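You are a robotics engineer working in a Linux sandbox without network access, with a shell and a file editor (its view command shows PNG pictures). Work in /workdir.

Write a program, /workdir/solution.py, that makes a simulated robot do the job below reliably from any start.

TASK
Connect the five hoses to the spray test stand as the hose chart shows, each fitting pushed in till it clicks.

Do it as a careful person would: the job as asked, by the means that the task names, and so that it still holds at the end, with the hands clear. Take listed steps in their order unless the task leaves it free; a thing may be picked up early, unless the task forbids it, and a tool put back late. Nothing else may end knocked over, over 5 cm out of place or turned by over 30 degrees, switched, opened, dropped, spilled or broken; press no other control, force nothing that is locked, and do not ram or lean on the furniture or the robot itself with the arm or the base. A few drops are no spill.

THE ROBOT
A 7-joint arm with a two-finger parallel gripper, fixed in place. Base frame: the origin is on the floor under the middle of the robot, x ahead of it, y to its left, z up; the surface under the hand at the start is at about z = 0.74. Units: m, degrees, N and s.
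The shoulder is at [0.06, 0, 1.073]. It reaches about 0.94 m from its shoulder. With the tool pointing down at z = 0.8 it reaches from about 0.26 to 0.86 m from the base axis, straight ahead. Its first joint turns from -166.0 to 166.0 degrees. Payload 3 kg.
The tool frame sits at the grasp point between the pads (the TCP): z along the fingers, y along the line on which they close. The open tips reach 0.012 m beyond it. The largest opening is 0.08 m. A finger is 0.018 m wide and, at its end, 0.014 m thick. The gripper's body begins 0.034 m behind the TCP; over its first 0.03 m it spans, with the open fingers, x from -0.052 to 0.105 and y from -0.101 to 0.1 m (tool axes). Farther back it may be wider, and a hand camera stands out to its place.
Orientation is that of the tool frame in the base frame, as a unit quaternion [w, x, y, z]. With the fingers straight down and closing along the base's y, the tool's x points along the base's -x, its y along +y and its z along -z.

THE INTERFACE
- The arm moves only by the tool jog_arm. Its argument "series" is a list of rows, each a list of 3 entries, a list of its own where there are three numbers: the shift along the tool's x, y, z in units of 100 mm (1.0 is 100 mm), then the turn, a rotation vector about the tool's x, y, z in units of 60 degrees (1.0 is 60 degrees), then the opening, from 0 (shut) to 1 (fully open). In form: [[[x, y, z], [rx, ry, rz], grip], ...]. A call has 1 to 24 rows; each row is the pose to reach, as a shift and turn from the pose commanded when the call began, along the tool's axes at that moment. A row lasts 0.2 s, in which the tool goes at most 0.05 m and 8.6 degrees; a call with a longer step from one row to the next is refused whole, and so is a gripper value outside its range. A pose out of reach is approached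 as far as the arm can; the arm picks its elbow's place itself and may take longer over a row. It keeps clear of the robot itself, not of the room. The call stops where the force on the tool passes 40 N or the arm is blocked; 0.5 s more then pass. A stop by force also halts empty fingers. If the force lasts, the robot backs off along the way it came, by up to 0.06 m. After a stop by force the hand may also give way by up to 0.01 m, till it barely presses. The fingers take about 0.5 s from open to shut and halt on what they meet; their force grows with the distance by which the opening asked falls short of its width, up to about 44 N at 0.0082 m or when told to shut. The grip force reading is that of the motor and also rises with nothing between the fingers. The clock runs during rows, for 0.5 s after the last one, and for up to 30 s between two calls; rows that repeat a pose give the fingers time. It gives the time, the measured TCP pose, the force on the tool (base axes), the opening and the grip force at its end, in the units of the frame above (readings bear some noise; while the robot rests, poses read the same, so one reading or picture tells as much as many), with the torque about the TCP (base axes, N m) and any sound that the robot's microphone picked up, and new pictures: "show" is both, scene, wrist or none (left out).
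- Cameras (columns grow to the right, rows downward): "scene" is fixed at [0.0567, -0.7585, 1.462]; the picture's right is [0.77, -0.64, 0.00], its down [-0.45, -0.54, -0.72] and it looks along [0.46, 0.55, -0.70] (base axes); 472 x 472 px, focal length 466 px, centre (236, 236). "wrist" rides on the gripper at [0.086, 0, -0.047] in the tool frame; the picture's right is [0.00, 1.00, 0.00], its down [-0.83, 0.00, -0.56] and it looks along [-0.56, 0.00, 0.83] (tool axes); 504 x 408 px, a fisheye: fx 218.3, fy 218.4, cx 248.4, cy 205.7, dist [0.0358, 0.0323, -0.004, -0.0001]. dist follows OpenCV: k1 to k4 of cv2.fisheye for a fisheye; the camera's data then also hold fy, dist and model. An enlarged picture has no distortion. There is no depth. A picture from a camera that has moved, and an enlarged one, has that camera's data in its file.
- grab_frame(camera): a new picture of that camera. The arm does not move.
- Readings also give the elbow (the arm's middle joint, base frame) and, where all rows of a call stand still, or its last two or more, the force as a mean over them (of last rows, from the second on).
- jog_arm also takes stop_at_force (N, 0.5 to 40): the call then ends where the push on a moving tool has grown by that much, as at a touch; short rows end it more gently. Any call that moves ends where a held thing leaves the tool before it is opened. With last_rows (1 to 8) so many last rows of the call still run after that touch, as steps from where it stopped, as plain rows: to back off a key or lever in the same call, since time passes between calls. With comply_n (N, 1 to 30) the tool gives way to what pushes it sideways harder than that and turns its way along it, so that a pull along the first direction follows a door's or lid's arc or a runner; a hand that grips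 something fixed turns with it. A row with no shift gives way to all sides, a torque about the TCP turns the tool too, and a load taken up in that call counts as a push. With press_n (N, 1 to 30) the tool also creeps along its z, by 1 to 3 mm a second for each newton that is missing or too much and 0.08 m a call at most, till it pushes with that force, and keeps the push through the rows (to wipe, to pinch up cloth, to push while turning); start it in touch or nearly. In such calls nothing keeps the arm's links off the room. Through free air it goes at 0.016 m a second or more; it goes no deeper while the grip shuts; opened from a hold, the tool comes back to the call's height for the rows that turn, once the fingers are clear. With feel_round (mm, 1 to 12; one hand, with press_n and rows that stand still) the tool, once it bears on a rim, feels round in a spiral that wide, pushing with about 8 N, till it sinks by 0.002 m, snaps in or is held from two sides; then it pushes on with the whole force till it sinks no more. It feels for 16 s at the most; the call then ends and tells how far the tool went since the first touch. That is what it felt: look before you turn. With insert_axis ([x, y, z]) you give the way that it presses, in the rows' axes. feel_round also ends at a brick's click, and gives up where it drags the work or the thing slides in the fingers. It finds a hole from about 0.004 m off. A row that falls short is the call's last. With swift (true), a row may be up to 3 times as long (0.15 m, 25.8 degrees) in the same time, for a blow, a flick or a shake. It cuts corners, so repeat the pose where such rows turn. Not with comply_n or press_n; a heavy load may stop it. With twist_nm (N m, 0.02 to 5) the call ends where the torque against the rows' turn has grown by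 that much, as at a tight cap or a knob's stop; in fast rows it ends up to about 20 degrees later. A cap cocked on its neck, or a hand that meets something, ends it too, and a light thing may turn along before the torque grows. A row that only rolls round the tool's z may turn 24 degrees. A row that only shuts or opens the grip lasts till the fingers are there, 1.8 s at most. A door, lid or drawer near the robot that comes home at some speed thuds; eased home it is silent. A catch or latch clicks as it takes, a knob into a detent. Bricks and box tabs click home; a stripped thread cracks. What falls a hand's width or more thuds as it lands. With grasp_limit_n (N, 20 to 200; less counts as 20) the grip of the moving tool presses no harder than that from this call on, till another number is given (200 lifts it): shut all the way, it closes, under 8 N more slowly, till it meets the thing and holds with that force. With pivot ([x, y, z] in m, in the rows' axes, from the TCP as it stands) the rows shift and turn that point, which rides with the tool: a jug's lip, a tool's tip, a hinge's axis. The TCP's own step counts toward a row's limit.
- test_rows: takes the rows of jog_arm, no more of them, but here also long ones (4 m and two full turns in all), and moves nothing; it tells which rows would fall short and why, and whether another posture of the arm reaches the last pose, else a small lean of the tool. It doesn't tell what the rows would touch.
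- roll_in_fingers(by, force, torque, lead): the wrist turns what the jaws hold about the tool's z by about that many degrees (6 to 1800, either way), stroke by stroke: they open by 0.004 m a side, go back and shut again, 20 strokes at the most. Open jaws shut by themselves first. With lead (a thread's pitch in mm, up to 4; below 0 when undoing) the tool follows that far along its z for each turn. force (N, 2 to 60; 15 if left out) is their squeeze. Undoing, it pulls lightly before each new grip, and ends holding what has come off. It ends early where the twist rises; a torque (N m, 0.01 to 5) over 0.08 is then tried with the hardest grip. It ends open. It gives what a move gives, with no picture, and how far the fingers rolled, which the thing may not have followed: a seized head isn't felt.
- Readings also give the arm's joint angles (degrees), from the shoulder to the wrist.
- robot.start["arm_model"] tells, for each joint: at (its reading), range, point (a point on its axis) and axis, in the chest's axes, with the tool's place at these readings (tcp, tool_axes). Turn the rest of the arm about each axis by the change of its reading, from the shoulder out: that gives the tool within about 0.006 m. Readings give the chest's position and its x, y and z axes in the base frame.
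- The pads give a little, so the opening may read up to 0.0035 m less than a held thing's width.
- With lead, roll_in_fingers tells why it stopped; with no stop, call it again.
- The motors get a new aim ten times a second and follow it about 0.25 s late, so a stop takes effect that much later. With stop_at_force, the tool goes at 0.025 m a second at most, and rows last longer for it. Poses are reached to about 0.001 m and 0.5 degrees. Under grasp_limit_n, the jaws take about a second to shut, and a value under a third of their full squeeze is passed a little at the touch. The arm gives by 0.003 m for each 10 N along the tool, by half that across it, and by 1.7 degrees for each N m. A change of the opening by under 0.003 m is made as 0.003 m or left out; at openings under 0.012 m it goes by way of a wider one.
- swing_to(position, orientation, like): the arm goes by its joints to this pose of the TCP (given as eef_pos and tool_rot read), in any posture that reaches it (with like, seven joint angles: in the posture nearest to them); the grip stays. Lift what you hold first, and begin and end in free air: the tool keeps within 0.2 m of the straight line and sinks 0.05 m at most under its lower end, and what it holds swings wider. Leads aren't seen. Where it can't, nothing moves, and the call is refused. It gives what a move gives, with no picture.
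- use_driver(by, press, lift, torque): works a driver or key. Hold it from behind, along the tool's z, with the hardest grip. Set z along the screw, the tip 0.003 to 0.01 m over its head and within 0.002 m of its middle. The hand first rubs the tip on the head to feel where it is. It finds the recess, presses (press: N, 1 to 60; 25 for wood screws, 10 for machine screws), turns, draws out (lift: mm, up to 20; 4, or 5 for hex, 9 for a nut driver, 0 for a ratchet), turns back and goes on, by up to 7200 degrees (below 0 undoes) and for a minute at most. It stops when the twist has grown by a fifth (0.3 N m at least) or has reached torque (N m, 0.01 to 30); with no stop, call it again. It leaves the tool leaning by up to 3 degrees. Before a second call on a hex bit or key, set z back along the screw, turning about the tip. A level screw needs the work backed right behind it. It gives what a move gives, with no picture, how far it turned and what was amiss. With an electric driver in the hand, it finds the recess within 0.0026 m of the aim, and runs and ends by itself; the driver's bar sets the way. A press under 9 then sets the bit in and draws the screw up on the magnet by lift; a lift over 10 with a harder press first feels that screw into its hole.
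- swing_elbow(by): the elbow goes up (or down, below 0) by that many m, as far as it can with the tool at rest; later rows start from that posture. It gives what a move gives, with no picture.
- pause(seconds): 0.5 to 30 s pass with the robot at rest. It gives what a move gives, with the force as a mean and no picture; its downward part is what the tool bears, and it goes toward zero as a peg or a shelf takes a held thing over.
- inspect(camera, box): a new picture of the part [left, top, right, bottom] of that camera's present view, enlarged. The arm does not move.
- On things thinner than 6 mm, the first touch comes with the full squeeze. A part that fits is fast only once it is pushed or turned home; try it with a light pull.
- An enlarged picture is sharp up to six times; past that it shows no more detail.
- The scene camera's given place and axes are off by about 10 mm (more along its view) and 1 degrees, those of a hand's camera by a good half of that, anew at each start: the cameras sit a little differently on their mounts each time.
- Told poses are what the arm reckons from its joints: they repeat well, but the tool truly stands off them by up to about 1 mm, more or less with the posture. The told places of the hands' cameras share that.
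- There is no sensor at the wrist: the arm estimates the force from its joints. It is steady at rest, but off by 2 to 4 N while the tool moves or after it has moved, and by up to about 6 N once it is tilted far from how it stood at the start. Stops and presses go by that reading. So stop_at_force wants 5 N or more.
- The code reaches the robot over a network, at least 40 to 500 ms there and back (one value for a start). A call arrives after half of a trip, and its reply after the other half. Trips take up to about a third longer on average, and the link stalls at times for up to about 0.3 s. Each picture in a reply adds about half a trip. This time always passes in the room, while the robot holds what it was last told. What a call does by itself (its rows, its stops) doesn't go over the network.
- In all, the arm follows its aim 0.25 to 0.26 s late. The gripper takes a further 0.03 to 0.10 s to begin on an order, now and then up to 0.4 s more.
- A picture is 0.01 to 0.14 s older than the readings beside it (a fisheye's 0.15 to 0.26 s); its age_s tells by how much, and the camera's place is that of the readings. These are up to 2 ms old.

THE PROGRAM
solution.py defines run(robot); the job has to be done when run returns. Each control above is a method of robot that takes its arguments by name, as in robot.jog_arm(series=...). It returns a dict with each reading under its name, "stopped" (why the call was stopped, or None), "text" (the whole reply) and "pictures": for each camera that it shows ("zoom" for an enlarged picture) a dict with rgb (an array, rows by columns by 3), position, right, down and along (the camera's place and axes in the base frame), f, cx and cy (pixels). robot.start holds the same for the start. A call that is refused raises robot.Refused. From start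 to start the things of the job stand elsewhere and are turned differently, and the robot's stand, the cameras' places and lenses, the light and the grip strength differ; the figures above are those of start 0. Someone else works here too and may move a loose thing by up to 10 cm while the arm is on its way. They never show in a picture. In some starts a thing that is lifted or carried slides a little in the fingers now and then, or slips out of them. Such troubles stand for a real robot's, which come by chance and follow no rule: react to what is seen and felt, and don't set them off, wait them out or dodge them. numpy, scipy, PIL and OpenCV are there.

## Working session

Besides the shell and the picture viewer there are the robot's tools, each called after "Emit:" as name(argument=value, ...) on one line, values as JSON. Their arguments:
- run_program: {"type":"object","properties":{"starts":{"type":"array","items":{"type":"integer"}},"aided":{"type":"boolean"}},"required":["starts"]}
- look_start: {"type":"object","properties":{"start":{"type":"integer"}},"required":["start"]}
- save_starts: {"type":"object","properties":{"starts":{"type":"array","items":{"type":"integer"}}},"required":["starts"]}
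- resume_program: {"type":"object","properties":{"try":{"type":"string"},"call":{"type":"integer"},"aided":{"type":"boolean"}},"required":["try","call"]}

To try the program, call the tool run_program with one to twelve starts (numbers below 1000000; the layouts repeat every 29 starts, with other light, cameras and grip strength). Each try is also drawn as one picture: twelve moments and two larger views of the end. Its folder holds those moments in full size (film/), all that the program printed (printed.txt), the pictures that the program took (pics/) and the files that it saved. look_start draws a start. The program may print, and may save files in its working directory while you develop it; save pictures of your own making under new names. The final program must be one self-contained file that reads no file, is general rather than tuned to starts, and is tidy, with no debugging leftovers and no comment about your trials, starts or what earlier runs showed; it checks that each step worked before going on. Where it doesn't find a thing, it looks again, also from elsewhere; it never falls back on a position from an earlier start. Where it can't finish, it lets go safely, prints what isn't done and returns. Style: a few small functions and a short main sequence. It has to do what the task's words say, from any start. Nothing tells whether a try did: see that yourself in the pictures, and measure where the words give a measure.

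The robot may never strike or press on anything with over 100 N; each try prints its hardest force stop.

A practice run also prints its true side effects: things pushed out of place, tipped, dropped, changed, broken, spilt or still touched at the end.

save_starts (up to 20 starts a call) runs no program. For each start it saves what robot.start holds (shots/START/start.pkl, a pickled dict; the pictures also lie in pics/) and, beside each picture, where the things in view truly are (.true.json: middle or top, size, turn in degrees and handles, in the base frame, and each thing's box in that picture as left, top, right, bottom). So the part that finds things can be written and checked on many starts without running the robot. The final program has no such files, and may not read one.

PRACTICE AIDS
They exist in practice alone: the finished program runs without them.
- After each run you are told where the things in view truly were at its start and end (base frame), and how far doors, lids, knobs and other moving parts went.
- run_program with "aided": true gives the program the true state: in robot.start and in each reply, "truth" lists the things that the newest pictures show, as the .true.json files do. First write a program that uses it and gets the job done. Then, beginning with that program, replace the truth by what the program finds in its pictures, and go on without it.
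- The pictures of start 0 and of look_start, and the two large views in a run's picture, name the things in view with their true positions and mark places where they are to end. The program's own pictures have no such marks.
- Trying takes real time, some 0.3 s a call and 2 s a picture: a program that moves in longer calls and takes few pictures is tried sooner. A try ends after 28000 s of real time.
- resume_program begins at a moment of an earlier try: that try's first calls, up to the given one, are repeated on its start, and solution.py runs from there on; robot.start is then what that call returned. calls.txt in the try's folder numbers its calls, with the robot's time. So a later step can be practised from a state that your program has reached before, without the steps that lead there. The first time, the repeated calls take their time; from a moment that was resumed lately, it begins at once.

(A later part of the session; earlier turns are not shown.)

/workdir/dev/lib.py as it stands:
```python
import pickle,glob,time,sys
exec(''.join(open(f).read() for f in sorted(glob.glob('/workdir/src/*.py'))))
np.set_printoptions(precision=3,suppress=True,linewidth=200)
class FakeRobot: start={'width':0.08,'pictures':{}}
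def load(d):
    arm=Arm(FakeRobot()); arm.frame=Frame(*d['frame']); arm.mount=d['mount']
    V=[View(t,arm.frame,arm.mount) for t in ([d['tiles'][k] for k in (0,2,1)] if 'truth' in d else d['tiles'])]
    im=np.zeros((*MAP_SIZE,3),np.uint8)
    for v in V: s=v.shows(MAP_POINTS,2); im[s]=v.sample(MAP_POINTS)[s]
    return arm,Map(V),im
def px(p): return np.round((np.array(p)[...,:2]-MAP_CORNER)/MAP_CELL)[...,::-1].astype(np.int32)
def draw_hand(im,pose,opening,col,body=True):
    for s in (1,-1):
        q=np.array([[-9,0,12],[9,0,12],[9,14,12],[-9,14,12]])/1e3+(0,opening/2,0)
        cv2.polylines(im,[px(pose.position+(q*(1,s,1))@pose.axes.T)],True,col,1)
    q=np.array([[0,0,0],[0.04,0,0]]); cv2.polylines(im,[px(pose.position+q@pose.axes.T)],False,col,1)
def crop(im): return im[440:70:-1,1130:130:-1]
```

View /workdir/runs/022_start34/film.png

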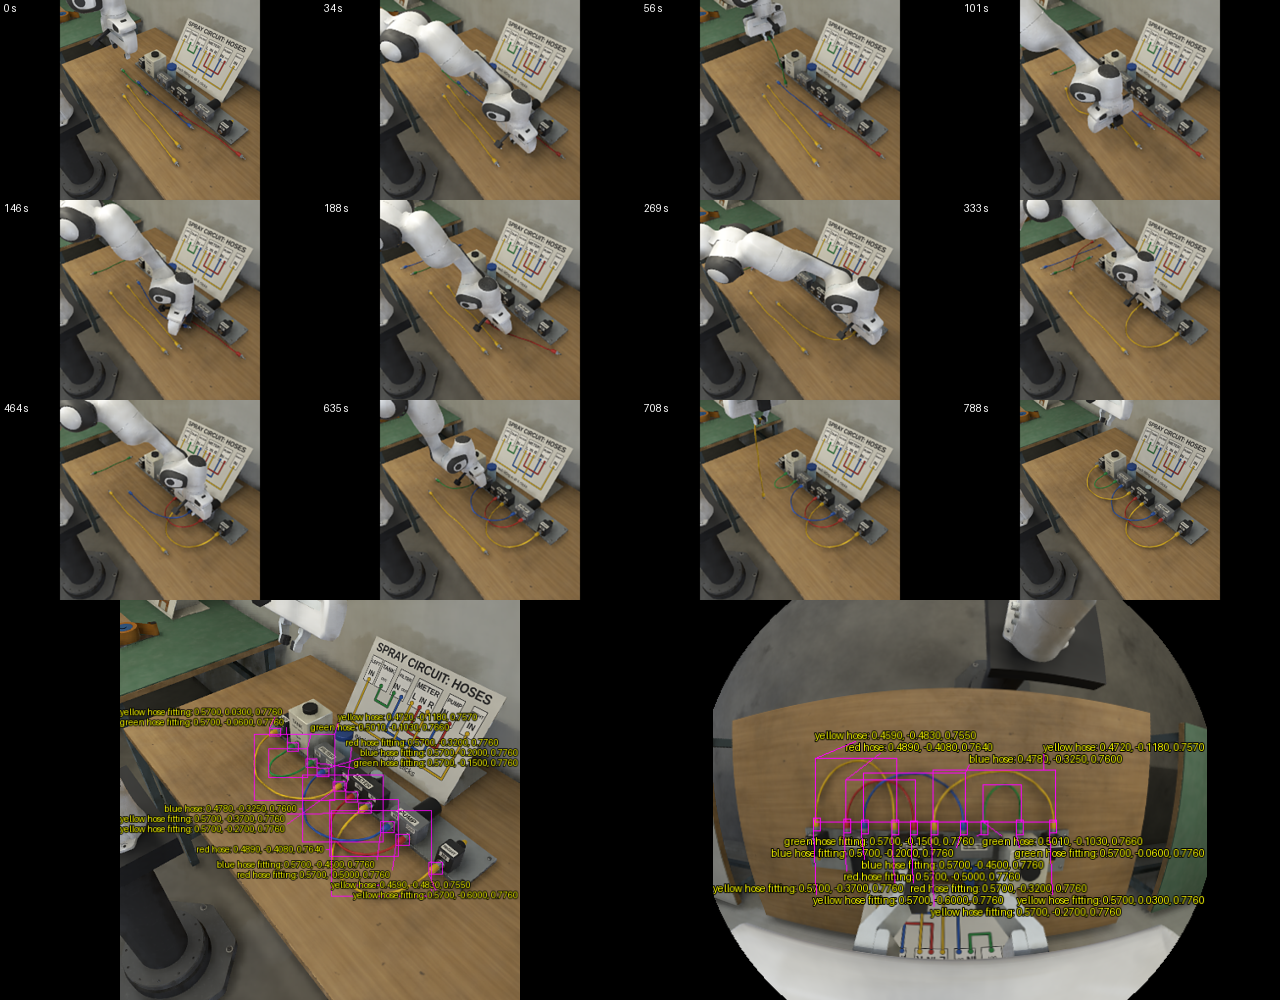

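Emit:
run_program(starts=[59,60,61,62,64,65,67,70,71,75,76,77])

```text
start 59: the program ran to its end; ended at 802 s after 504 calls; force stops 0; side effects: none; picture: runs/023_start59/film.png
truly, at the start (base frame, m): green hose middle [0.581, 0.068, 0.744]; green hose fitting middle [0.61, 0.195, 0.748], turned -147.0 degrees; green hose fitting middle [0.552, -0.059, 0.748], turned -173.0 degrees; blue hose middle [0.553, -0.279, 0.743]; blue hose fitting middle [0.596, -0.073, 0.748], turned 180.0 degrees; blue hose fitting middle [0.507, -0.484, 0.748], turned 179.0 degrees; red hose middle [0.575, -0.453, 0.746]; red hose fitting middle [0.517, -0.293, 0.749], turned -61.0 degrees; red hose fitting middle [0.609, -0.62, 0.748], turned -155.0 degrees; yellow hose middle [0.417, -0.163, 0.743]; yellow hose fitting middle [0.372, 0.067, 0.748], turned -166.0 degrees; yellow hose fitting middle [0.447, -0.396, 0.748], turned -163.0 degrees; yellow hose middle [0.438, -0.239, 0.745]; yellow hose fitting middle [0.54, -0.034, 0.748], turned 134.0 degrees; yellow hose fitting middle [0.405, -0.469, 0.748], turned 3.0 degrees
truly, at the end (base frame, m): green hose middle [0.551, -0.003, 0.767]; green hose fitting middle [0.62, -0.05, 0.776], turned -71.0 degrees; green hose fitting middle [0.62, 0.04, 0.776], turned 87.0 degrees; blue hose middle [0.528, -0.226, 0.76]; blue hose fitting middle [0.62, -0.1, 0.776], turned -83.0 degrees; blue hose fitting middle [0.62, -0.35, 0.776], turned -111.0 degrees; red hose middle [0.538, -0.31, 0.766]; red hose fitting middle [0.62, -0.22, 0.776], turned -90.0 degrees; red hose fitting middle [0.62, -0.4, 0.776], turned -90.0 degrees; yellow hose middle [0.509, -0.383, 0.755]; yellow hose fitting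 middle [0.62, -0.27, 0.776], turned -89.0 degrees; yellow hose fitting middle [0.62, -0.5, 0.776], turned 143.0 degrees; yellow hose middle [0.522, -0.018, 0.757]; yellow hose fitting middle [0.619, 0.13, 0.777], turned -101.0 degrees; yellow hose fitting middle [0.62, -0.17, 0.776], turned -90.0 degrees

start 60: the program ran to its end; ended at 652 s after 465 calls; force stops 0; side effects: none; picture: runs/023_start60/film.png
truly, at the start (base frame, m): green hose middle [0.519, 0.019, 0.744]; green hose fitting middle [0.515, 0.15, 0.748], turned -141.0 degrees; green hose fitting middle [0.523, -0.111, 0.748], turned -140.0 degrees; blue hose middle [0.497, -0.123, 0.745]; blue hose fitting middle [0.455, 0.083, 0.748], turned -164.0 degrees; blue hose fitting middle [0.543, -0.328, 0.753], turned -17.0 degrees; red hose middle [0.53, -0.413, 0.743]; red hose fitting middle [0.568, -0.25, 0.748], turned -127.0 degrees; red hose fitting middle [0.525, -0.583, 0.748], turned -166.0 degrees; yellow hose middle [0.413, -0.235, 0.743]; yellow hose fitting middle [0.366, -0.011, 0.748], turned -147.0 degrees; yellow hose fitting middle [0.396, -0.468, 0.748], turned 177.0 degrees; yellow hose middle [0.344, -0.28, 0.743]; yellow hose fitting middle [0.358, -0.045, 0.748], turned -176.0 degrees; yellow hose fitting middle [0.329, -0.515, 0.748], turned 177.0 degrees
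truly, at the end (base frame, m): green hose middle [0.501, -0.053, 0.768]; green hose fitting middle [0.57, -0.1, 0.776], turned 62.0 degrees; green hose fitting middle [0.57, -0.01, 0.776], turned 88.0 degrees; blue hose middle [0.478, -0.276, 0.76]; blue hose fitting middle [0.57, -0.15, 0.776], turned -89.0 degrees; blue hose fitting middle [0.57, -0.4, 0.776], turned -105.0 degrees; red hose middle [0.489, -0.358, 0.763]; red hose fitting middle [0.569, -0.27, 0.776], turned -90.0 degrees; red hose fitting middle [0.57, -0.45, 0.776], turned -136.0 degrees; yellow hose middle [0.459, -0.434, 0.754]; yellow hose fitting middle [0.57, -0.32, 0.776], turned -87.0 degrees; yellow hose fitting middle [0.57, -0.55, 0.776], turned -135.0 degrees; yellow hose middle [0.473, -0.068, 0.756]; yellow hose fitting middle [0.57, 0.08, 0.776], turned -93.0 degrees; yellow hose fitting middle [0.57, -0.22, 0.776], turned 129.0 degrees

start 61: the program ran to its end; ended at 810 s after 476 calls; force stops 0; side effects: none; picture: runs/023_start61/film.png
truly, at the start (base frame, m): green hose middle [0.459, -0.059, 0.744]; green hose fitting middle [0.447, 0.07, 0.748], turned -140.0 degrees; green hose fitting middle [0.472, -0.189, 0.748], turned -136.0 degrees; blue hose middle [0.445, -0.264, 0.743]; blue hose fitting middle [0.428, -0.054, 0.748], turned -166.0 degrees; blue hose fitting middle [0.463, -0.474, 0.748], turned -168.0 degrees; red hose middle [0.487, -0.464, 0.743]; red hose fitting middle [0.48, -0.293, 0.748], turned 158.0 degrees; red hose fitting middle [0.493, -0.634, 0.748], turned -162.0 degrees; yellow hose middle [0.416, -0.124, 0.746]; yellow hose fitting middle [0.397, 0.108, 0.748], turned -174.0 degrees; yellow hose fitting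 middle [0.486, -0.347, 0.753], turned -105.0 degrees; yellow hose middle [0.376, -0.353, 0.743]; yellow hose fitting middle [0.314, -0.126, 0.748], turned -158.0 degrees; yellow hose fitting middle [0.438, -0.58, 0.748], turned -155.0 degrees; hose chart middle [0.825, -0.271, 0.873], turned -90.0 degrees
truly, at the end (base frame, m): green hose middle [0.501, -0.053, 0.768]; green hose fitting middle [0.57, -0.01, 0.776], turned -95.0 degrees; green hose fitting middle [0.57, -0.1, 0.776], turned 88.0 degrees; blue hose middle [0.477, -0.276, 0.76]; blue hose fitting middle [0.57, -0.15, 0.776], turned -83.0 degrees; blue hose fitting middle [0.57, -0.4, 0.776], turned -166.0 degrees; red hose middle [0.489, -0.358, 0.763]; red hose fitting middle [0.57, -0.27, 0.776], turned -90.0 degrees; red hose fitting middle [0.569, -0.45, 0.776], turned -122.0 degrees; yellow hose middle [0.459, -0.433, 0.755]; yellow hose fitting middle [0.57, -0.32, 0.776], turned -90.0 degrees; yellow hose fitting middle [0.57, -0.55, 0.776], turned -97.0 degrees; yellow hose middle [0.472, -0.069, 0.756]; yellow hose fitting middle [0.57, 0.08, 0.776], turned -92.0 degrees; yellow hose fitting middle [0.57, -0.22, 0.776], turned 95.0 degrees

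start 62: the program ran to its end; ended at 648 s after 444 calls; force stops 0; side effects: none; picture: runs/023_start62/film.png
truly, at the start (base frame, m): green hose middle [0.475, -0.079, 0.746]; green hose fitting middle [0.411, 0.035, 0.748], turned -63.0 degrees; green hose fitting middle [0.539, -0.192, 0.748], turned 87.0 degrees; blue hose middle [0.494, -0.27, 0.745]; blue hose fitting middle [0.562, -0.074, 0.748], turned -122.0 degrees; blue hose fitting middle [0.459, -0.477, 0.748], turned 178.0 degrees; red hose middle [0.511, -0.499, 0.743]; red hose fitting middle [0.522, -0.329, 0.748], turned -170.0 degrees; red hose fitting middle [0.5, -0.669, 0.748], turned -168.0 degrees; yellow hose middle [0.456, -0.095, 0.743]; yellow hose fitting middle [0.501, 0.136, 0.748], turned 178.0 degrees; yellow hose fitting middle [0.425, -0.328, 0.748], turned 179.0 degrees; yellow hose middle [0.32, -0.224, 0.743]; yellow hose fitting middle [0.31, 0.012, 0.748], turned -172.0 degrees; yellow hose fitting middle [0.33, -0.459, 0.748], turned -172.0 degrees
truly, at the end (base frame, m): green hose middle [0.501, -0.053, 0.769]; green hose fitting middle [0.57, -0.1, 0.776], turned -2.0 degrees; green hose fitting middle [0.57, -0.01, 0.776], turned 85.0 degrees; blue hose middle [0.478, -0.276, 0.759]; blue hose fitting middle [0.57, -0.4, 0.776], turned 73.0 degrees; blue hose fitting middle [0.57, -0.15, 0.776], turned 90.0 degrees; red hose middle [0.49, -0.358, 0.763]; red hose fitting middle [0.57, -0.45, 0.776], turned -88.0 degrees; red hose fitting middle [0.57, -0.27, 0.776], turned 90.0 degrees; yellow hose middle [0.459, -0.433, 0.755]; yellow hose fitting middle [0.57, -0.32, 0.776], turned -87.0 degrees; yellow hose fitting middle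 [0.57, -0.55, 0.776], turned -165.0 degrees; yellow hose middle [0.472, -0.069, 0.756]; yellow hose fitting middle [0.57, 0.08, 0.776], turned -87.0 degrees; yellow hose fitting middle [0.57, -0.22, 0.776], turned 169.0 degrees

start 64: the program ran to its end; ended at 801 s after 488 calls; force stops 0; side effects: none; picture: runs/023_start64/film.png
truly, at the start (base frame, m): green hose middle [-0.008, 0.664, 0.744]; green hose fitting middle [-0.137, 0.685, 0.748], turned -66.0 degrees; green hose fitting middle [0.121, 0.644, 0.748], turned -67.0 degrees; blue hose middle [0.228, 0.583, 0.743]; blue hose fitting middle [0.019, 0.604, 0.748], turned -86.0 degrees; blue hose fitting middle [0.438, 0.561, 0.748], turned -87.0 degrees; red hose middle [0.416, 0.68, 0.743]; red hose fitting middle [0.246, 0.667, 0.748], turned -72.0 degrees; red hose fitting middle [0.586, 0.692, 0.748], turned -70.0 degrees; yellow hose middle [0.053, 0.573, 0.743]; yellow hose fitting middle [-0.182, 0.589, 0.748], turned -89.0 degrees; yellow hose fitting middle [0.288, 0.557, 0.748], turned -88.0 degrees; yellow hose middle [0.215, 0.513, 0.743]; yellow hose fitting middle [-0.02, 0.532, 0.748], turned -89.0 degrees; yellow hose fitting middle [0.45, 0.494, 0.748], turned -89.0 degrees
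truly, at the end (base frame, m): green hose middle [0.003, 0.65, 0.767]; green hose fitting middle [0.05, 0.72, 0.776], turned -180.0 degrees; green hose fitting middle [-0.04, 0.72, 0.776], turned -179.0 degrees; blue hose middle [0.225, 0.628, 0.76]; blue hose fitting middle [0.1, 0.72, 0.776], turned 0.0 degrees; blue hose fitting middle [0.35, 0.72, 0.776], turned -127.0 degrees; red hose middle [0.308, 0.64, 0.763]; red hose fitting middle [0.4, 0.721, 0.776], turned 10.0 degrees; red hose fitting middle [0.22, 0.721, 0.776], turned -178.0 degrees; yellow hose middle [0.383, 0.609, 0.755]; yellow hose fitting middle [0.27, 0.72, 0.776], turned 1.0 degrees; yellow hose fitting middle [0.5, 0.721, 0.776], turned -116.0 degrees; yellow hose middle [0.02, 0.622, 0.757]; yellow hose fitting middle [0.17, 0.72, 0.776], turned -170.0 degrees; yellow hose fitting middle [-0.13, 0.72, 0.776], turned 175.0 degrees

start 65: the program ran to its end; ended at 793 s after 456 calls; force stops 0; side effects: none; picture: runs/023_start65/film.png
truly, at the start (base frame, m): green hose middle [0.475, -0.045, 0.749]; green hose fitting middle [0.543, 0.064, 0.748], turned -118.0 degrees; green hose fitting middle [0.377, -0.128, 0.749], turned -157.0 degrees; blue hose middle [0.502, -0.175, 0.743]; blue hose fitting middle [0.503, 0.035, 0.748], turned -168.0 degrees; blue hose fitting middle [0.5, -0.385, 0.748], turned -170.0 degrees; red hose middle [0.411, -0.398, 0.743]; red hose fitting middle [0.375, -0.232, 0.748], turned -145.0 degrees; red hose fitting middle [0.45, -0.564, 0.748], turned -144.0 degrees; yellow hose middle [0.406, -0.106, 0.745]; yellow hose fitting middle [0.42, 0.129, 0.748], turned 179.0 degrees; yellow hose fitting middle [0.368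, -0.336, 0.749], turned -82.0 degrees; yellow hose middle [0.317, -0.267, 0.743]; yellow hose fitting middle [0.323, -0.031, 0.748], turned -176.0 degrees; yellow hose fitting middle [0.311, -0.502, 0.748], turned -176.0 degrees
truly, at the end (base frame, m): green hose middle [0.501, -0.053, 0.767]; green hose fitting middle [0.57, -0.01, 0.776], turned -92.0 degrees; green hose fitting middle [0.57, -0.1, 0.776], turned -85.0 degrees; blue hose middle [0.477, -0.275, 0.76]; blue hose fitting middle [0.57, -0.4, 0.776], turned 88.0 degrees; blue hose fitting middle [0.57, -0.15, 0.776], turned 90.0 degrees; red hose middle [0.489, -0.358, 0.763]; red hose fitting middle [0.569, -0.27, 0.776], turned -89.0 degrees; red hose fitting middle [0.57, -0.45, 0.776], turned 177.0 degrees; yellow hose middle [0.459, -0.434, 0.755]; yellow hose fitting middle [0.57, -0.32, 0.776], turned -87.0 degrees; yellow hose fitting middle [0.57, -0.55, 0.776], turned 99.0 degrees; yellow hose middle [0.472, -0.069, 0.756]; yellow hose fitting middle [0.57, 0.08, 0.776], turned -94.0 degrees; yellow hose fitting middle [0.57, -0.22, 0.776], turned 104.0 degrees

start 67: the program ran to its end; ended at 815 s after 497 calls; force stops 0; side effects: none; picture: runs/023_start67/film.png
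truly, at the start (base frame, m): green hose middle [0.517, 0.041, 0.744]; green hose fitting middle [0.528, 0.171, 0.748], turned -152.0 degrees; green hose fitting middle [0.505, -0.089, 0.748], turned -153.0 degrees; blue hose middle [0.413, -0.235, 0.745]; blue hose fitting middle [0.419, -0.029, 0.748], turned -30.0 degrees; blue hose fitting middle [0.449, -0.441, 0.748], turned -173.0 degrees; red hose middle [0.473, -0.405, 0.743]; red hose fitting middle [0.493, -0.236, 0.748], turned -173.0 degrees; red hose fitting middle [0.452, -0.575, 0.748], turned -171.0 degrees; yellow hose middle [0.434, -0.182, 0.743]; yellow hose fitting middle [0.46, 0.048, 0.748], turned -168.0 degrees; yellow hose fitting middle [0.407, -0.412, 0.748], turned -166.0 degrees; yellow hose middle [0.366, -0.328, 0.743]; yellow hose fitting middle [0.319, -0.097, 0.748], turned -163.0 degrees; yellow hose fitting middle [0.413, -0.559, 0.748], turned -163.0 degrees; hose chart middle [0.842, -0.302, 0.873], turned -94.0 degrees
truly, at the end (base frame, m): green hose middle [0.501, -0.003, 0.768]; green hose fitting middle [0.57, -0.05, 0.776], turned -64.0 degrees; green hose fitting middle [0.57, 0.04, 0.776], turned 85.0 degrees; blue hose middle [0.478, -0.226, 0.759]; blue hose fitting middle [0.57, -0.1, 0.776], turned -90.0 degrees; blue hose fitting middle [0.57, -0.35, 0.776], turned -136.0 degrees; red hose middle [0.489, -0.309, 0.763]; red hose fitting middle [0.569, -0.4, 0.776], turned 67.0 degrees; red hose fitting middle [0.57, -0.22, 0.776], turned 89.0 degrees; yellow hose middle [0.459, -0.383, 0.754]; yellow hose fitting middle [0.57, -0.27, 0.776], turned -89.0 degrees; yellow hose fitting middle [0.57, -0.5, 0.776], turned -99.0 degrees; yellow hose middle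 [0.472, -0.019, 0.755]; yellow hose fitting middle [0.57, 0.13, 0.775], turned -81.0 degrees; yellow hose fitting middle [0.57, -0.17, 0.776], turned -152.0 degrees

start 70: the program ran to its end; ended at 681 s after 480 calls; force stops 0; side effects: none; picture: runs/023_start70/film.png
truly, at the start (base frame, m): green hose middle [0.508, -0.157, 0.744]; green hose fitting middle [0.512, -0.027, 0.748], turned -149.0 degrees; green hose fitting middle [0.504, -0.287, 0.748], turned -150.0 degrees; blue hose middle [0.483, -0.372, 0.743]; blue hose fitting middle [0.436, -0.167, 0.748], turned -158.0 degrees; blue hose fitting middle [0.531, -0.577, 0.748], turned -159.0 degrees; red hose middle [0.486, -0.525, 0.746]; red hose fitting middle [0.53, -0.361, 0.748], turned -111.0 degrees; red hose fitting middle [0.461, -0.694, 0.748], turned -169.0 degrees; yellow hose middle [0.411, -0.337, 0.743]; yellow hose fitting middle [0.398, -0.102, 0.748], turned -172.0 degrees; yellow hose fitting middle [0.424, -0.572, 0.748], turned -171.0 degrees; yellow hose middle [0.331, -0.306, 0.743]; yellow hose fitting middle [0.325, -0.071, 0.748], turned -173.0 degrees; yellow hose fitting middle [0.338, -0.542, 0.748], turned -173.0 degrees
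truly, at the end (base frame, m): green hose middle [0.501, -0.153, 0.768]; green hose fitting middle [0.57, -0.2, 0.776], turned 160.0 degrees; green hose fitting middle [0.57, -0.11, 0.776], turned 90.0 degrees; blue hose middle [0.477, -0.375, 0.76]; blue hose fitting middle [0.569, -0.5, 0.776], turned 18.0 degrees; blue hose fitting middle [0.57, -0.25, 0.776], turned 92.0 degrees; red hose middle [0.489, -0.459, 0.762]; red hose fitting middle [0.57, -0.55, 0.776], turned -80.0 degrees; red hose fitting middle [0.57, -0.37, 0.776], turned 90.0 degrees; yellow hose middle [0.459, -0.533, 0.754]; yellow hose fitting middle [0.57, -0.42, 0.776], turned -74.0 degrees; yellow hose fitting middle [0.57, -0.65, 0.776], turned 94.0 degrees; yellow hose middle [0.472, -0.168, 0.757]; yellow hose fitting middle [0.57, -0.02, 0.776], turned -99.0 degrees; yellow hose fitting middle [0.57, -0.32, 0.776], turned -140.0 degrees

start 71: the program ran to its end; ended at 904 s after 526 calls; force stops 0; side effects: none; picture: runs/023_start71/film.png
truly, at the start (base frame, m): green hose middle [0.588, -0.089, 0.744]; green hose fitting middle [0.585, 0.042, 0.748], turned -131.0 degrees; green hose fitting middle [0.591, -0.219, 0.748], turned -117.0 degrees; blue hose middle [0.566, -0.278, 0.743]; blue hose fitting middle [0.553, -0.068, 0.748], turned -167.0 degrees; blue hose fitting middle [0.579, -0.488, 0.748], turned -168.0 degrees; red hose middle [0.558, -0.476, 0.743]; red hose fitting middle [0.535, -0.307, 0.748], turned -158.0 degrees; red hose fitting middle [0.581, -0.645, 0.748], turned -157.0 degrees; yellow hose middle [0.49, -0.078, 0.743]; yellow hose fitting middle [0.534, 0.153, 0.748], turned 176.0 degrees; yellow hose fitting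 middle [0.45, -0.31, 0.748], turned 179.0 degrees; yellow hose middle [0.502, -0.219, 0.745]; yellow hose fitting middle [0.448, 0.007, 0.748], turned -64.0 degrees; yellow hose fitting middle [0.517, -0.453, 0.748], turned -174.0 degrees
truly, at the end (base frame, m): green hose middle [0.551, -0.053, 0.768]; green hose fitting middle [0.62, -0.1, 0.776], turned -87.0 degrees; green hose fitting middle [0.62, -0.01, 0.776], turned 86.0 degrees; blue hose middle [0.527, -0.276, 0.759]; blue hose fitting middle [0.62, -0.15, 0.776], turned -89.0 degrees; blue hose fitting middle [0.62, -0.4, 0.776], turned -90.0 degrees; red hose middle [0.54, -0.358, 0.763]; red hose fitting middle [0.62, -0.45, 0.776], turned -85.0 degrees; red hose fitting middle [0.62, -0.27, 0.776], turned 89.0 degrees; yellow hose middle [0.509, -0.433, 0.755]; yellow hose fitting middle [0.62, -0.32, 0.776], turned -90.0 degrees; yellow hose fitting middle [0.62, -0.55, 0.776], turned -169.0 degrees; yellow hose middle [0.522, -0.069, 0.756]; yellow hose fitting middle [0.62, -0.22, 0.776], turned 16.0 degrees; yellow hose fitting middle [0.62, 0.08, 0.776], turned 91.0 degrees

start 75: the program ran to its end; ended at 850 s after 527 calls; force stops 0; side effects: none; picture: runs/023_start75/film.png
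truly, at the start (base frame, m): green hose middle [0.005, 0.575, 0.744]; green hose fitting middle [-0.12, 0.611, 0.748], turned 79.0 degrees; green hose fitting middle [0.123, 0.522, 0.748], turned -121.0 degrees; blue hose middle [0.284, 0.599, 0.743]; blue hose fitting middle [0.078, 0.642, 0.748], turned -94.0 degrees; blue hose fitting middle [0.49, 0.557, 0.748], turned -94.0 degrees; red hose middle [0.464, 0.613, 0.746]; red hose fitting middle [0.309, 0.546, 0.748], turned 35.0 degrees; red hose fitting middle [0.63, 0.648, 0.748], turned -60.0 degrees; yellow hose middle [0.136, 0.48, 0.743]; yellow hose fitting middle [-0.099, 0.464, 0.748], turned -81.0 degrees; yellow hose fitting middle [0.371, 0.497, 0.748], turned -80.0 degrees; yellow hose middle [0.314, 0.421, 0.743]; yellow hose fitting middle [0.079, 0.406, 0.748], turned -81.0 degrees; yellow hose fitting middle [0.549, 0.436, 0.748], turned -80.0 degrees
truly, at the end (base frame, m): green hose middle [0.053, 0.601, 0.767]; green hose fitting middle [0.1, 0.67, 0.776], turned 0.0 degrees; green hose fitting middle [0.01, 0.67, 0.776], turned 180.0 degrees; blue hose middle [0.275, 0.578, 0.76]; blue hose fitting middle [0.4, 0.671, 0.776], turned 0.0 degrees; blue hose fitting middle [0.15, 0.67, 0.776], turned 1.0 degrees; red hose middle [0.358, 0.589, 0.763]; red hose fitting middle [0.45, 0.671, 0.776], turned 78.0 degrees; red hose fitting middle [0.27, 0.67, 0.776], turned -178.0 degrees; yellow hose middle [0.433, 0.559, 0.755]; yellow hose fitting middle [0.32, 0.67, 0.776], turned -1.0 degrees; yellow hose fitting middle [0.55, 0.671, 0.776], turned -149.0 degrees; yellow hose middle [0.07, 0.573, 0.756]; yellow hose fitting middle [-0.08, 0.67, 0.776], turned -4.0 degrees; yellow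 hose fitting middle [0.22, 0.671, 0.776], turned -18.0 degrees

start 76: the program ran to its end; ended at 955 s after 501 calls; force stops 0; side effects: none; picture: runs/023_start76/film.png
truly, at the start (base frame, m): green hose middle [0.547, -0.09, 0.744]; green hose fitting middle [0.557, 0.04, 0.748], turned -151.0 degrees; green hose fitting middle [0.538, -0.22, 0.748], turned -152.0 degrees; blue hose middle [0.434, -0.271, 0.743]; blue hose fitting middle [0.431, -0.06, 0.748], turned -170.0 degrees; blue hose fitting middle [0.438, -0.481, 0.748], turned -170.0 degrees; red hose middle [0.454, -0.417, 0.743]; red hose fitting middle [0.473, -0.248, 0.748], turned -172.0 degrees; red hose fitting middle [0.435, -0.586, 0.748], turned -171.0 degrees; yellow hose middle [0.399, -0.133, 0.743]; yellow hose fitting middle [0.382, 0.102, 0.748], turned -170.0 degrees; yellow hose fitting middle [0.417, -0.368, 0.748], turned -170.0 degrees; yellow hose middle [0.34, -0.208, 0.743]; yellow hose fitting middle [0.303, 0.024, 0.748], turned -166.0 degrees; yellow hose fitting middle [0.377, -0.441, 0.748], turned -165.0 degrees
truly, at the end (base frame, m): green hose middle [0.501, -0.053, 0.767]; green hose fitting middle [0.57, -0.1, 0.776], turned -98.0 degrees; green hose fitting middle [0.57, -0.01, 0.776], turned 87.0 degrees; blue hose middle [0.478, -0.275, 0.76]; blue hose fitting middle [0.57, -0.4, 0.776], turned -149.0 degrees; blue hose fitting middle [0.57, -0.15, 0.776], turned 88.0 degrees; red hose middle [0.489, -0.358, 0.763]; red hose fitting middle [0.57, -0.27, 0.776], turned -91.0 degrees; red hose fitting middle [0.57, -0.45, 0.776], turned -100.0 degrees; yellow hose middle [0.459, -0.433, 0.755]; yellow hose fitting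 middle [0.57, -0.32, 0.776], turned -88.0 degrees; yellow hose fitting middle [0.57, -0.55, 0.776], turned 144.0 degrees; yellow hose middle [0.472, -0.069, 0.757]; yellow hose fitting middle [0.57, 0.08, 0.776], turned -90.0 degrees; yellow hose fitting middle [0.57, -0.22, 0.776], turned -17.0 degrees

start 77: the program ran to its end; ended at 1462 s after 803 calls; force stops 0; side effects: none; picture: runs/023_start77/film.png
truly, at the start (base frame, m): green hose middle [-0.019, 0.631, 0.744]; green hose fitting middle [-0.149, 0.641, 0.748], turned -52.0 degrees; green hose fitting middle [0.111, 0.622, 0.748], turned -34.0 degrees; blue hose middle [0.195, 0.634, 0.743]; blue hose fitting middle [-0.008, 0.577, 0.748], turned -65.0 degrees; blue hose fitting middle [0.395, 0.698, 0.748], turned -65.0 degrees; red hose middle [0.416, 0.652, 0.746]; red hose fitting middle [0.256, 0.71, 0.748], turned -27.0 degrees; red hose fitting middle [0.581, 0.614, 0.748], turned -87.0 degrees; yellow hose middle [0.071, 0.529, 0.745]; yellow hose fitting middle [-0.158, 0.586, 0.748], turned -104.0 degrees; yellow hose fitting middle [0.301, 0.482, 0.748], turned -4.0 degrees; yellow hose middle [0.339, 0.479, 0.743]; yellow hose fitting middle [0.155, 0.38, 0.748], turned -23.0 degrees; yellow hose fitting middle [0.567, 0.469, 0.748], turned -99.0 degrees
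truly, at the end (base frame, m): green hose middle [-0.236, 0.559, 0.744]; green hose fitting middle [-0.147, 0.465, 0.748], turned -138.0 degrees; green hose fitting middle [-0.33, 0.65, 0.748], turned 48.0 degrees; blue hose middle [-0.221, 0.486, 0.746]; blue hose fitting middle [-0.017, 0.455, 0.748], turned -108.0 degrees; red hose middle [-0.261, 0.5, 0.748]; red hose fitting middle [-0.09, 0.504, 0.748], turned -96.0 degrees; yellow hose middle [0.384, 0.609, 0.756]; yellow hose fitting middle [0.5, 0.72, 0.776], turned -75.0 degrees; yellow hose fitting middle [0.27, 0.72, 0.776], turned 176.0 degrees; yellow hose middle [0.314, 0.491, 0.744]; yellow hose fitting middle [0.079, 0.497, 0.749], turned 34.0 degrees; yellow hose fitting middle [0.548, 0.489, 0.749], turned 0.0 degrees
```

```bash
cd /workdir; cut -c1-210 runs/023_start77/log.txt | sed 's/changed by as much as was asked; the comma.*/touch/' | head -100; python dev/show.py 023_start77
```

```text
  29    44      jog_arm P(-170.1,-339.9,11.5|0,0,0) F [0. 1. 1.] w0.0 row 17: touch
  29    44 table 0.7400 seen 0.7405
  29    44 survey [-0.1303  0.7294  0.74  ] 90.01 [-0.0037 -0.0005  0.0001  0.004   0.0021 -0.0009]
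  36    51 LAYOUT 2 plugged  loose g(-108,-261,-94) g(-87,40,86) b(-25,-545,-76) b(-156,-101,103) r(-8,-366,64) r(-118,-731,-100) y(-248,-452,-94) y(-368,-276,158) y(-139,48,81) y(-263,-716,-99)
  36    51 shift_hose green(-108,-261,h-94,f0.94) s69 t0 k0 c0.12 -> P(-109.5,160.5,13.0|45,0,0)
  60    94 LAYOUT 4 plugged  loose g(-275,-1,-136) g(-60,212,49) b(-25,-545,-76) b(-159,-102,109) r(-8,-366,64) r(-118,-731,-100) y(-368,-276,157) y(-249,-452,-95) y(-139,48,79) y(-263,-716,-99)
  60    94 shift_hose red(-118,-731,h-100,f0.92) s79 t0 k0 c0.25 -> P(-160.7,232.7,13.0|75,0,0)
  84   138 LAYOUT 6 plugged  loose g(-276,-1,-136) g(-61,212,49) b(-160,-102,109) b(-23,-544,-70) r(-140,308,79) r(-236,-63,-106) y(-249,-452,-94) y(-368,-276,156) y(-139,47,79) y(-263,-716,-99)
  84   138 rake_out blue(-23,-544,h-70,f0.92) s60 t0 k0 P(-20.2,-489.8,15.7|0,25,0) P(-115.0,-489.8,15.7|0,25,0)
 100   164 LAYOUT 8 plugged  loose g(-276,-1,-136) g(-61,212,49) b(-120,-550,-91) b(-163,-94,109) r(-140,308,79) r(-236,-63,-106) y(-248,-452,-93) y(-368,-276,156) y(-139,47,80) y(-263,-716,-99)
 100   164 rake_out blue(-120,-550,h-91,f0.92) s60 t0 k0 P(-103.5,-492.8,15.7|0,25,0) P(-143.5,-492.8,15.7|0,25,0)
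 113   185 PRINT swing refused: it found no way there; nothing moved
 118   189 LAYOUT 10 plugged  loose g(-275,0,-136) g(-61,213,49) b(-163,-92,109) b(-150,-550,-91) r(-232,-63,-100) r(-140,309,79) y(-249,-452,-94) y(-368,-276,156) y(-139,48,80) y(-263,-716,-99)
 118   189 rake_out blue(-150,-550,h-91,f0.92) s60 t0 k0 P(-132.2,-492.9,14.4|0,10,0) P(-172.2,-492.9,14.4|0,10,0)
 134   213 LAYOUT 12 plugged  loose g(-275,-1,-136) g(-61,212,49) b(-157,-92,100) b(-182,-551,-93) r(-236,-63,-106) r(-140,308,79) y(-248,-452,-94) y(-368,-277,158) y(-139,47,81) y(-263,-716,-100)
 134   213 rake_out blue(-182,-551,h-93,f0.93) s179 t0 k0 P(-143.5,-375.9,14.9|0,15,0) P(-183.5,-375.9,14.9|0,15,0)
 151   239 LAYOUT 14 plugged  loose g(-276,-1,-136) g(-61,212,49) b(-149,-93,85) b(-179,-552,-84) r(-236,-63,-106) r(-140,308,79) y(-249,-452,-94) y(-368,-276,156) y(-139,47,80) y(-263,-716,-100)
 151   239 shift_hose yellow(-139,47,h80,f0.83) s31 t0 k0 c0.17 -> P(-290.0,-529.0,13.0|-90,0,0)
 174   287 LAYOUT 16 plugged  loose g(-275,-1,-136) g(-60,212,49) b(-149,-93,85) b(-178,-552,-84) r(-232,-64,-100) r(-140,308,79) y(-294,-47,94) y(-367,-272,154) y(-289,-559,-93) y(-263,-716,-100)
 174   287 rake_out blue(-149,-93,h85,f0.93) s60 t0 k0 P(-133.9,-152.2,14.4|0,10,0) P(-179.9,-152.2,14.4|0,10,0)
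 191   314 LAYOUT 18 plugged  loose g(-275,-1,-136) g(-61,212,49) b(-186,-92,87) b(-180,-555,-85) r(-232,-64,-100) r(-140,308,79) y(-294,-47,94) y(-367,-272,154) y(-290,-559,-93) y(-263,-716,-100)
 191   314 rake_out blue(-186,-92,h87,f0.94) s60 t0 k0 P(-173.9,-151.0,14.9|0,15,0) P(-213.9,-151.0,14.9|0,15,0)
 208   340 LAYOUT 20 plugged  loose g(-276,-1,-136) g(-61,212,49) b(-218,-93,88) b(-184,-553,-91) r(-140,308,79) r(-236,-63,-106) y(-295,-47,94) y(-367,-272,154) y(-289,-559,-92) y(-263,-716,-99)
 208   340 rake_out blue(-218,-93,h88,f0.92) s129 t0 k0 P(-201.8,-222.0,14.4|0,10,0) P(-241.8,-222.0,14.4|0,10,0)
 223   364 LAYOUT 22 plugged  loose g(-275,-1,-136) g(-61,212,49) b(-178,-547,-80) b(-221,-96,73) r(-236,-63,-106) r(-140,308,79) y(-294,-47,94) y(-367,-272,154) y(-289,-559,-92) y(-263,-716,-100)
 223   364 shift_hose blue(-221,-96,h73,f0.92) s60 t0 k0 c0.71 -> P(-155.5,252.0,13.0|75,0,0)
 247   408 LAYOUT 24 plugged  loose g(-276,0,-136) g(-62,213,49) b(-279,-132,-108) b(-154,313,79) r(-233,-62,-100) r(-134,309,73) y(-294,-47,94) y(-367,-272,154) y(-289,-559,-92) y(-263,-716,-100)
 247   408 plug yellow(-289,-559,h-92,f0.86) 9 (22, 0)
 277   464      home True 12.0 [-0.1  0.4] 5 8 11 13 18 20 18 18 21 25 -3 [ 3. -6. -3.] j6 39
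 285   473 LAYOUT 26 plugged 9y13.0 loose g(-276,0,-137) g(-62,213,49) b(-279,-132,-108) b(-154,314,79) r(-233,-62,-100) r(-134,309,73) y(-148,-214,88) y(-367,-272,154) y(-263,-716,-100)
 285   473 plug yellow(-148,-214,h88,f0.90) 6 (0, 0)
 308   514      home True 11.8 [ 0.1 -0.5] 5 7 9 13 16 15 16 16 20 -5 [ 5. -3. -5.] j6 50
 316   522 LAYOUT 28 plugged 6y12.5 9y12.5 loose g(-277,0,-136) g(-62,213,49) b(-280,-132,-108) b(-154,313,79) r(-237,-61,-106) r(-134,308,73) y(-367,-272,154) y(-263,-716,-100)
 316   522 rake_out red(-134,308,h73,f0.83) s60 t0 k0 P(-123.7,256.0,13.0|0,0,0) P(-177.7,256.0,13.0|0,0,0)
 317   522 PRINT swing refused: it found no way there; nothing moved
 334   548 LAYOUT 30 plugged 6y12.5 9y12.5 loose g(-277,0,-137) g(-62,213,49) b(-282,-131,-109) b(-199,320,88) r(-236,-62,-106) r(-181,316,84) y(-367,-272,154) y(-263,-716,-100)
 334   548 rake_out red(-181,316,h84,f0.85) s60 t0 k0 P(-168.7,262.0,15.7|0,25,0) P(-214.7,262.0,15.7|0,25,0)
 335   548 PRINT swing refused: it found no way there; nothing moved
 336   556 PRINT Setback: a pose is out of reach
 342   561 LAYOUT 31 plugged 6y12.5 9y12.5 loose g(-277,0,-137) g(-63,213,49) b(-283,-131,-109) b(-200,321,88) r(-236,-62,-106) r(-182,316,83) y(-367,-272,154) y(-263,-716,-99)
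 342   561 rake_out red(-182,316,h83,f0.87) s60 t0 k0 P(-168.9,261.9,15.7|0,25,0) P(-214.9,261.9,15.7|0,25,0)
 343   561 PRINT swing refused: it found no way there; nothing moved
 344   569 PRINT Setback: a pose is out of reach
 349   573 LAYOUT 32 plugged 6y12.5 9y12.5 loose g(-277,0,-137) g(-62,214,49) b(-283,-131,-110) b(-200,321,88) r(-236,-62,-106) r(-182,317,83) y(-367,-272,154) y(-263,-716,-100)
 349   573 rake_out red(-182,317,h83,f0.87) s60 t0 k0 P(-169.2,261.9,14.9|0,15,0) P(-215.2,261.9,14.9|0,15,0)
 350   573 PRINT swing refused: it found no way there; nothing moved
 365   598 LAYOUT 34 plugged 6y12.5 9y12.0 loose g(-278,0,-138) g(-64,214,50) b(-283,-130,-110) b(-248,319,103) r(-234,-60,-106) r(-228,320,95) y(-367,-272,154) y(-263,-716,-100)
 365   598 rake_out red(-228,320,h95,f0.87) s109 t0 k0 P(-204.0,215.6,15.7|0,25,0) P(-244.0,215.6,15.7|0,25,0)
 366   598 PRINT swing refused: it found no way there; nothing moved
 382   626 LAYOUT 36 plugged 6y12.5 9y12.0 loose g(-280,2,-138) g(-65,215,49) b(-283,-131,-112) b(-254,321,94) r(-227,-61,-93) r(-233,321,88) y(-367,-272,154) y(-263,-716,-99)
 382   626 shift_hose yellow(-263,-716,h-99,f0.81) s31 t0 k0 c0.10 -> P(-240.0,-649.0,13.0|-90,0,0)
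 405   669 LAYOUT 38 plugged 6y12.5 9y12.0 loose g(-280,2,-139) g(-66,215,50) b(-283,-131,-112) b(-254,322,94) r(-227,-61,-95) r(-233,321,88) y(-238,-166,88) y(-240,-678,-91)
 405   669 shift_hose yellow(-238,-166,h88,f0.90) s31 t0 k0 c0.11 -> P(-250.0,-689.0,13.0|-90,0,0)
 429   719 LAYOUT 40 plugged 6y12.5 9y12.5 loose g(-280,2,-138) g(-66,216,51) b(-283,-131,-112) b(-254,322,94) r(-227,-61,-93) r(-233,322,88) y(-242,-208,88) y(-250,-720,-92)
 429   719 shift_hose yellow(-250,-720,h-92,f0.83) s31 t0 k0 c0.10 -> P(-240.0,-629.0,13.0|-90,0,0)
 454   766 LAYOUT 42 plugged 6y12.5 9y13.0 loose g(-280,2,-138) g(-65,216,49) b(-283,-131,-112) b(-254,323,96) r(-227,-60,-95) r(-232,322,88) y(-245,-146,88) y(-239,-658,-91)
 454   766 shift_hose yellow(-245,-146,h88,f0.90) s31 t0 k0 c0.10 -> P(-240.0,-669.0,13.0|-90,0,0)
 479   815 LAYOUT 44 plugged 6y12.5 9y12.5 loose g(-280,2,-139) g(-65,215,49) b(-283,-131,-112) b(-254,322,95) r(-227,-61,-95) r(-233,321,88) y(-221,-187,87) y(-239,-699,-91)
 479   815 shift_hose yellow(-221,-187,h87,f0.90) s31 t0 k0 c0.10 -> P(-240.0,-629.0,13.0|-90,0,0)
 504   865 LAYOUT 46 plugged 6y12.5 9y12.5 loose g(-280,2,-138) g(-66,216,51) b(-283,-131,-112) b(-254,322,94) r(-227,-61,-95) r(-233,321,88) y(-221,-147,87) y(-239,-659,-91)
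 504   865 shift_hose yellow(-239,-659,h-91,f0.85) s31 t0 k0 c0.10 -> P(-250.0,-669.0,13.0|-90,0,0)
 525   907 LAYOUT 48 plugged 6y12.5 9y12.5 loose g(-280,2,-139) g(-66,216,51) b(-284,-132,-111) b(-255,322,96) r(-227,-61,-94) r(-233,321,88) y(-241,-186,88) y(-250,-699,-91)
 525   907 shift_hose yellow(-250,-699,h-91,f0.83) s31 t0 k0 c0.10 -> P(-240.0,-629.0,13.0|-90,0,0)
 548   951 LAYOUT 50 plugged 6y12.5 9y12.5 loose g(-280,2,-138) g(-66,216,50) b(-284,-132,-111) b(-255,322,96) r(-227,-61,-95) r(-233,321,88) y(-235,-162,65) y(-239,-659,-91)
 548   951 shift_hose yellow(-235,-162,h65,f0.90) s31 t0 k0 c0.11 -> P(-260.0,-669.0,13.0|-90,0,0)
 573   999 LAYOUT 52 plugged 6y12.5 9y12.5 loose g(-280,2,-139) g(-66,216,50) b(-284,-132,-111) b(-255,322,96) r(-226,-61,-93) r(-232,321,88) y(-232,-188,87) y(-260,-699,-91)
 573   999 shift_hose yellow(-232,-188,h87,f0.89) s31 t0 k0 c0.12 -> P(-240.0,-629.0,13.0|-90,0,0)
 596  1047 LAYOUT 54 plugged 6y12.5 9y12.5 loose g(-280,2,-138) g(-65,216,49) b(-284,-132,-111) b(-255,322,96) r(-227,-61,-94) r(-233,322,88) y(-219,-147,86) y(-240,-660,-91)
 596  1047 shift_hose yellow(-240,-660,h-91,f0.82) s31 t0 k0 c0.13 -> P(-240.0,-669.0,13.0|-90,0,0)
 621  1093 LAYOUT 56 plugged 6y12.5 9y12.5 loose g(-280,2,-138) g(-66,216,50) b(-284,-132,-110) b(-255,322,96) r(-226,-60,-93) r(-233,322,88) y(-234,-188,88) y(-239,-700,-91)
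 621  1093 shift_hose yellow(-234,-188,h88,f0.90) s31 t0 k0 c0.15 -> P(-270.0,-649.0,13.0|-90,0,0)
 645  1142 LAYOUT 58 plugged 6y12.5 9y12.0 loose g(-280,2,-138) g(-65,216,49) b(-281,-133,-109) b(-256,321,96) r(-227,-61,-94) r(-233,321,88) y(-295,-166,94) y(-270,-678,-91)
 645  1142 shift_hose yellow(-270,-678,h-91,f0.83) s31 t0 k0 c0.14 -> P(-280.0,-689.0,13.0|-90,0,0)
 670  1189 LAYOUT 60 plugged 6y12.5 9y12.5 loose g(-280,2,-138) g(-65,216,49) b(-281,-133,-109) b(-256,321,97) r(-227,-61,-95) r(-232,321,88) y(-304,-206,96) y(-280,-718,-92)
 670  1189 shift_hose yellow(-304,-206,h96,f0.89) s31 t0 k0 c0.11 -> P(-240.0,-649.0,13.0|-90,0,0)
 693  1237 LAYOUT 62 plugged 6y12.5 9y12.0 loose g(-280,2,-138) g(-65,216,49) b(-281,-133,-109) b(-256,322,97) r(-227,-60,-94) r(-233,321,88) y(-220,-167,86) y(-239,-679,-91)
 693  1237 shift_hose yellow(-220,-167,h86,f0.89) s31 t0 k0 c0.12 -> P(-280.0,-689.0,13.0|-90,0,0)
 716  1285 LAYOUT 64 plugged 6y12.5 9y12.5 loose g(-280,2,-138) g(-66,216,50) b(-281,-133,-109) b(-256,321,97) r(-227,-61,-94) r(-233,321,88) y(-265,-206,84) y(-281,-719,-91)
 716  1285 shift_hose yellow(-281,-719,h-91,f0.80) s31 t0 k0 c0.18 -> P(-260.0,-649.0,13.0|-90,0,0)
 739  1331 LAYOUT 66 plugged 6y12.5 9y12.5 loose g(-280,3,-139) g(-66,216,50) b(-281,-133,-109) b(-256,322,96) r(-227,-61,-95) r(-233,321,88) y(-251,-180,58) y(-260,-679,-91)
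 739  1331 shift_hose yellow(-260,-679,h-91,f0.83) s31 t0F k0 c0.13 -> P(-260.0,-689.0,13.0|90,0,0)
 761  1376 LAYOUT 68 plugged 6y12.5 9y13.0 loose g(-280,2,-138) g(-66,216,50) b(-281,-133,-109) b(-256,321,97) r(-227,-61,-95) r(-233,321,88) y(-243,-207,84) y(-259,-719,-91)
 761  1376 shift_hose yellow(-259,-719,h-91,f0.81) s31 t0 k0 c0.18 -> P(-240.0,-629.0,13.0|-90,0,0)
 785  1421 LAYOUT 70 plugged 6y12.5 9y12.5 loose g(-280,2,-139) g(-65,215,49) b(-280,-134,-108) b(-256,321,96) r(-227,-61,-95) r(-233,321,88) y(-234,-157,64) y(-240,-659,-91)
 785  1421 shift_hose yellow(-240,-659,h-91,f0.83) s31 t0F k0 c0.16 -> P(-240.0,-669.0,13.0|90,0,0)
 803  1462 PRINT Not connected: LEFT IN, TANK OUT, FILTER IN, FILTER OUT, METER L, METER IN, PUMP IN, PUMP OUT
```

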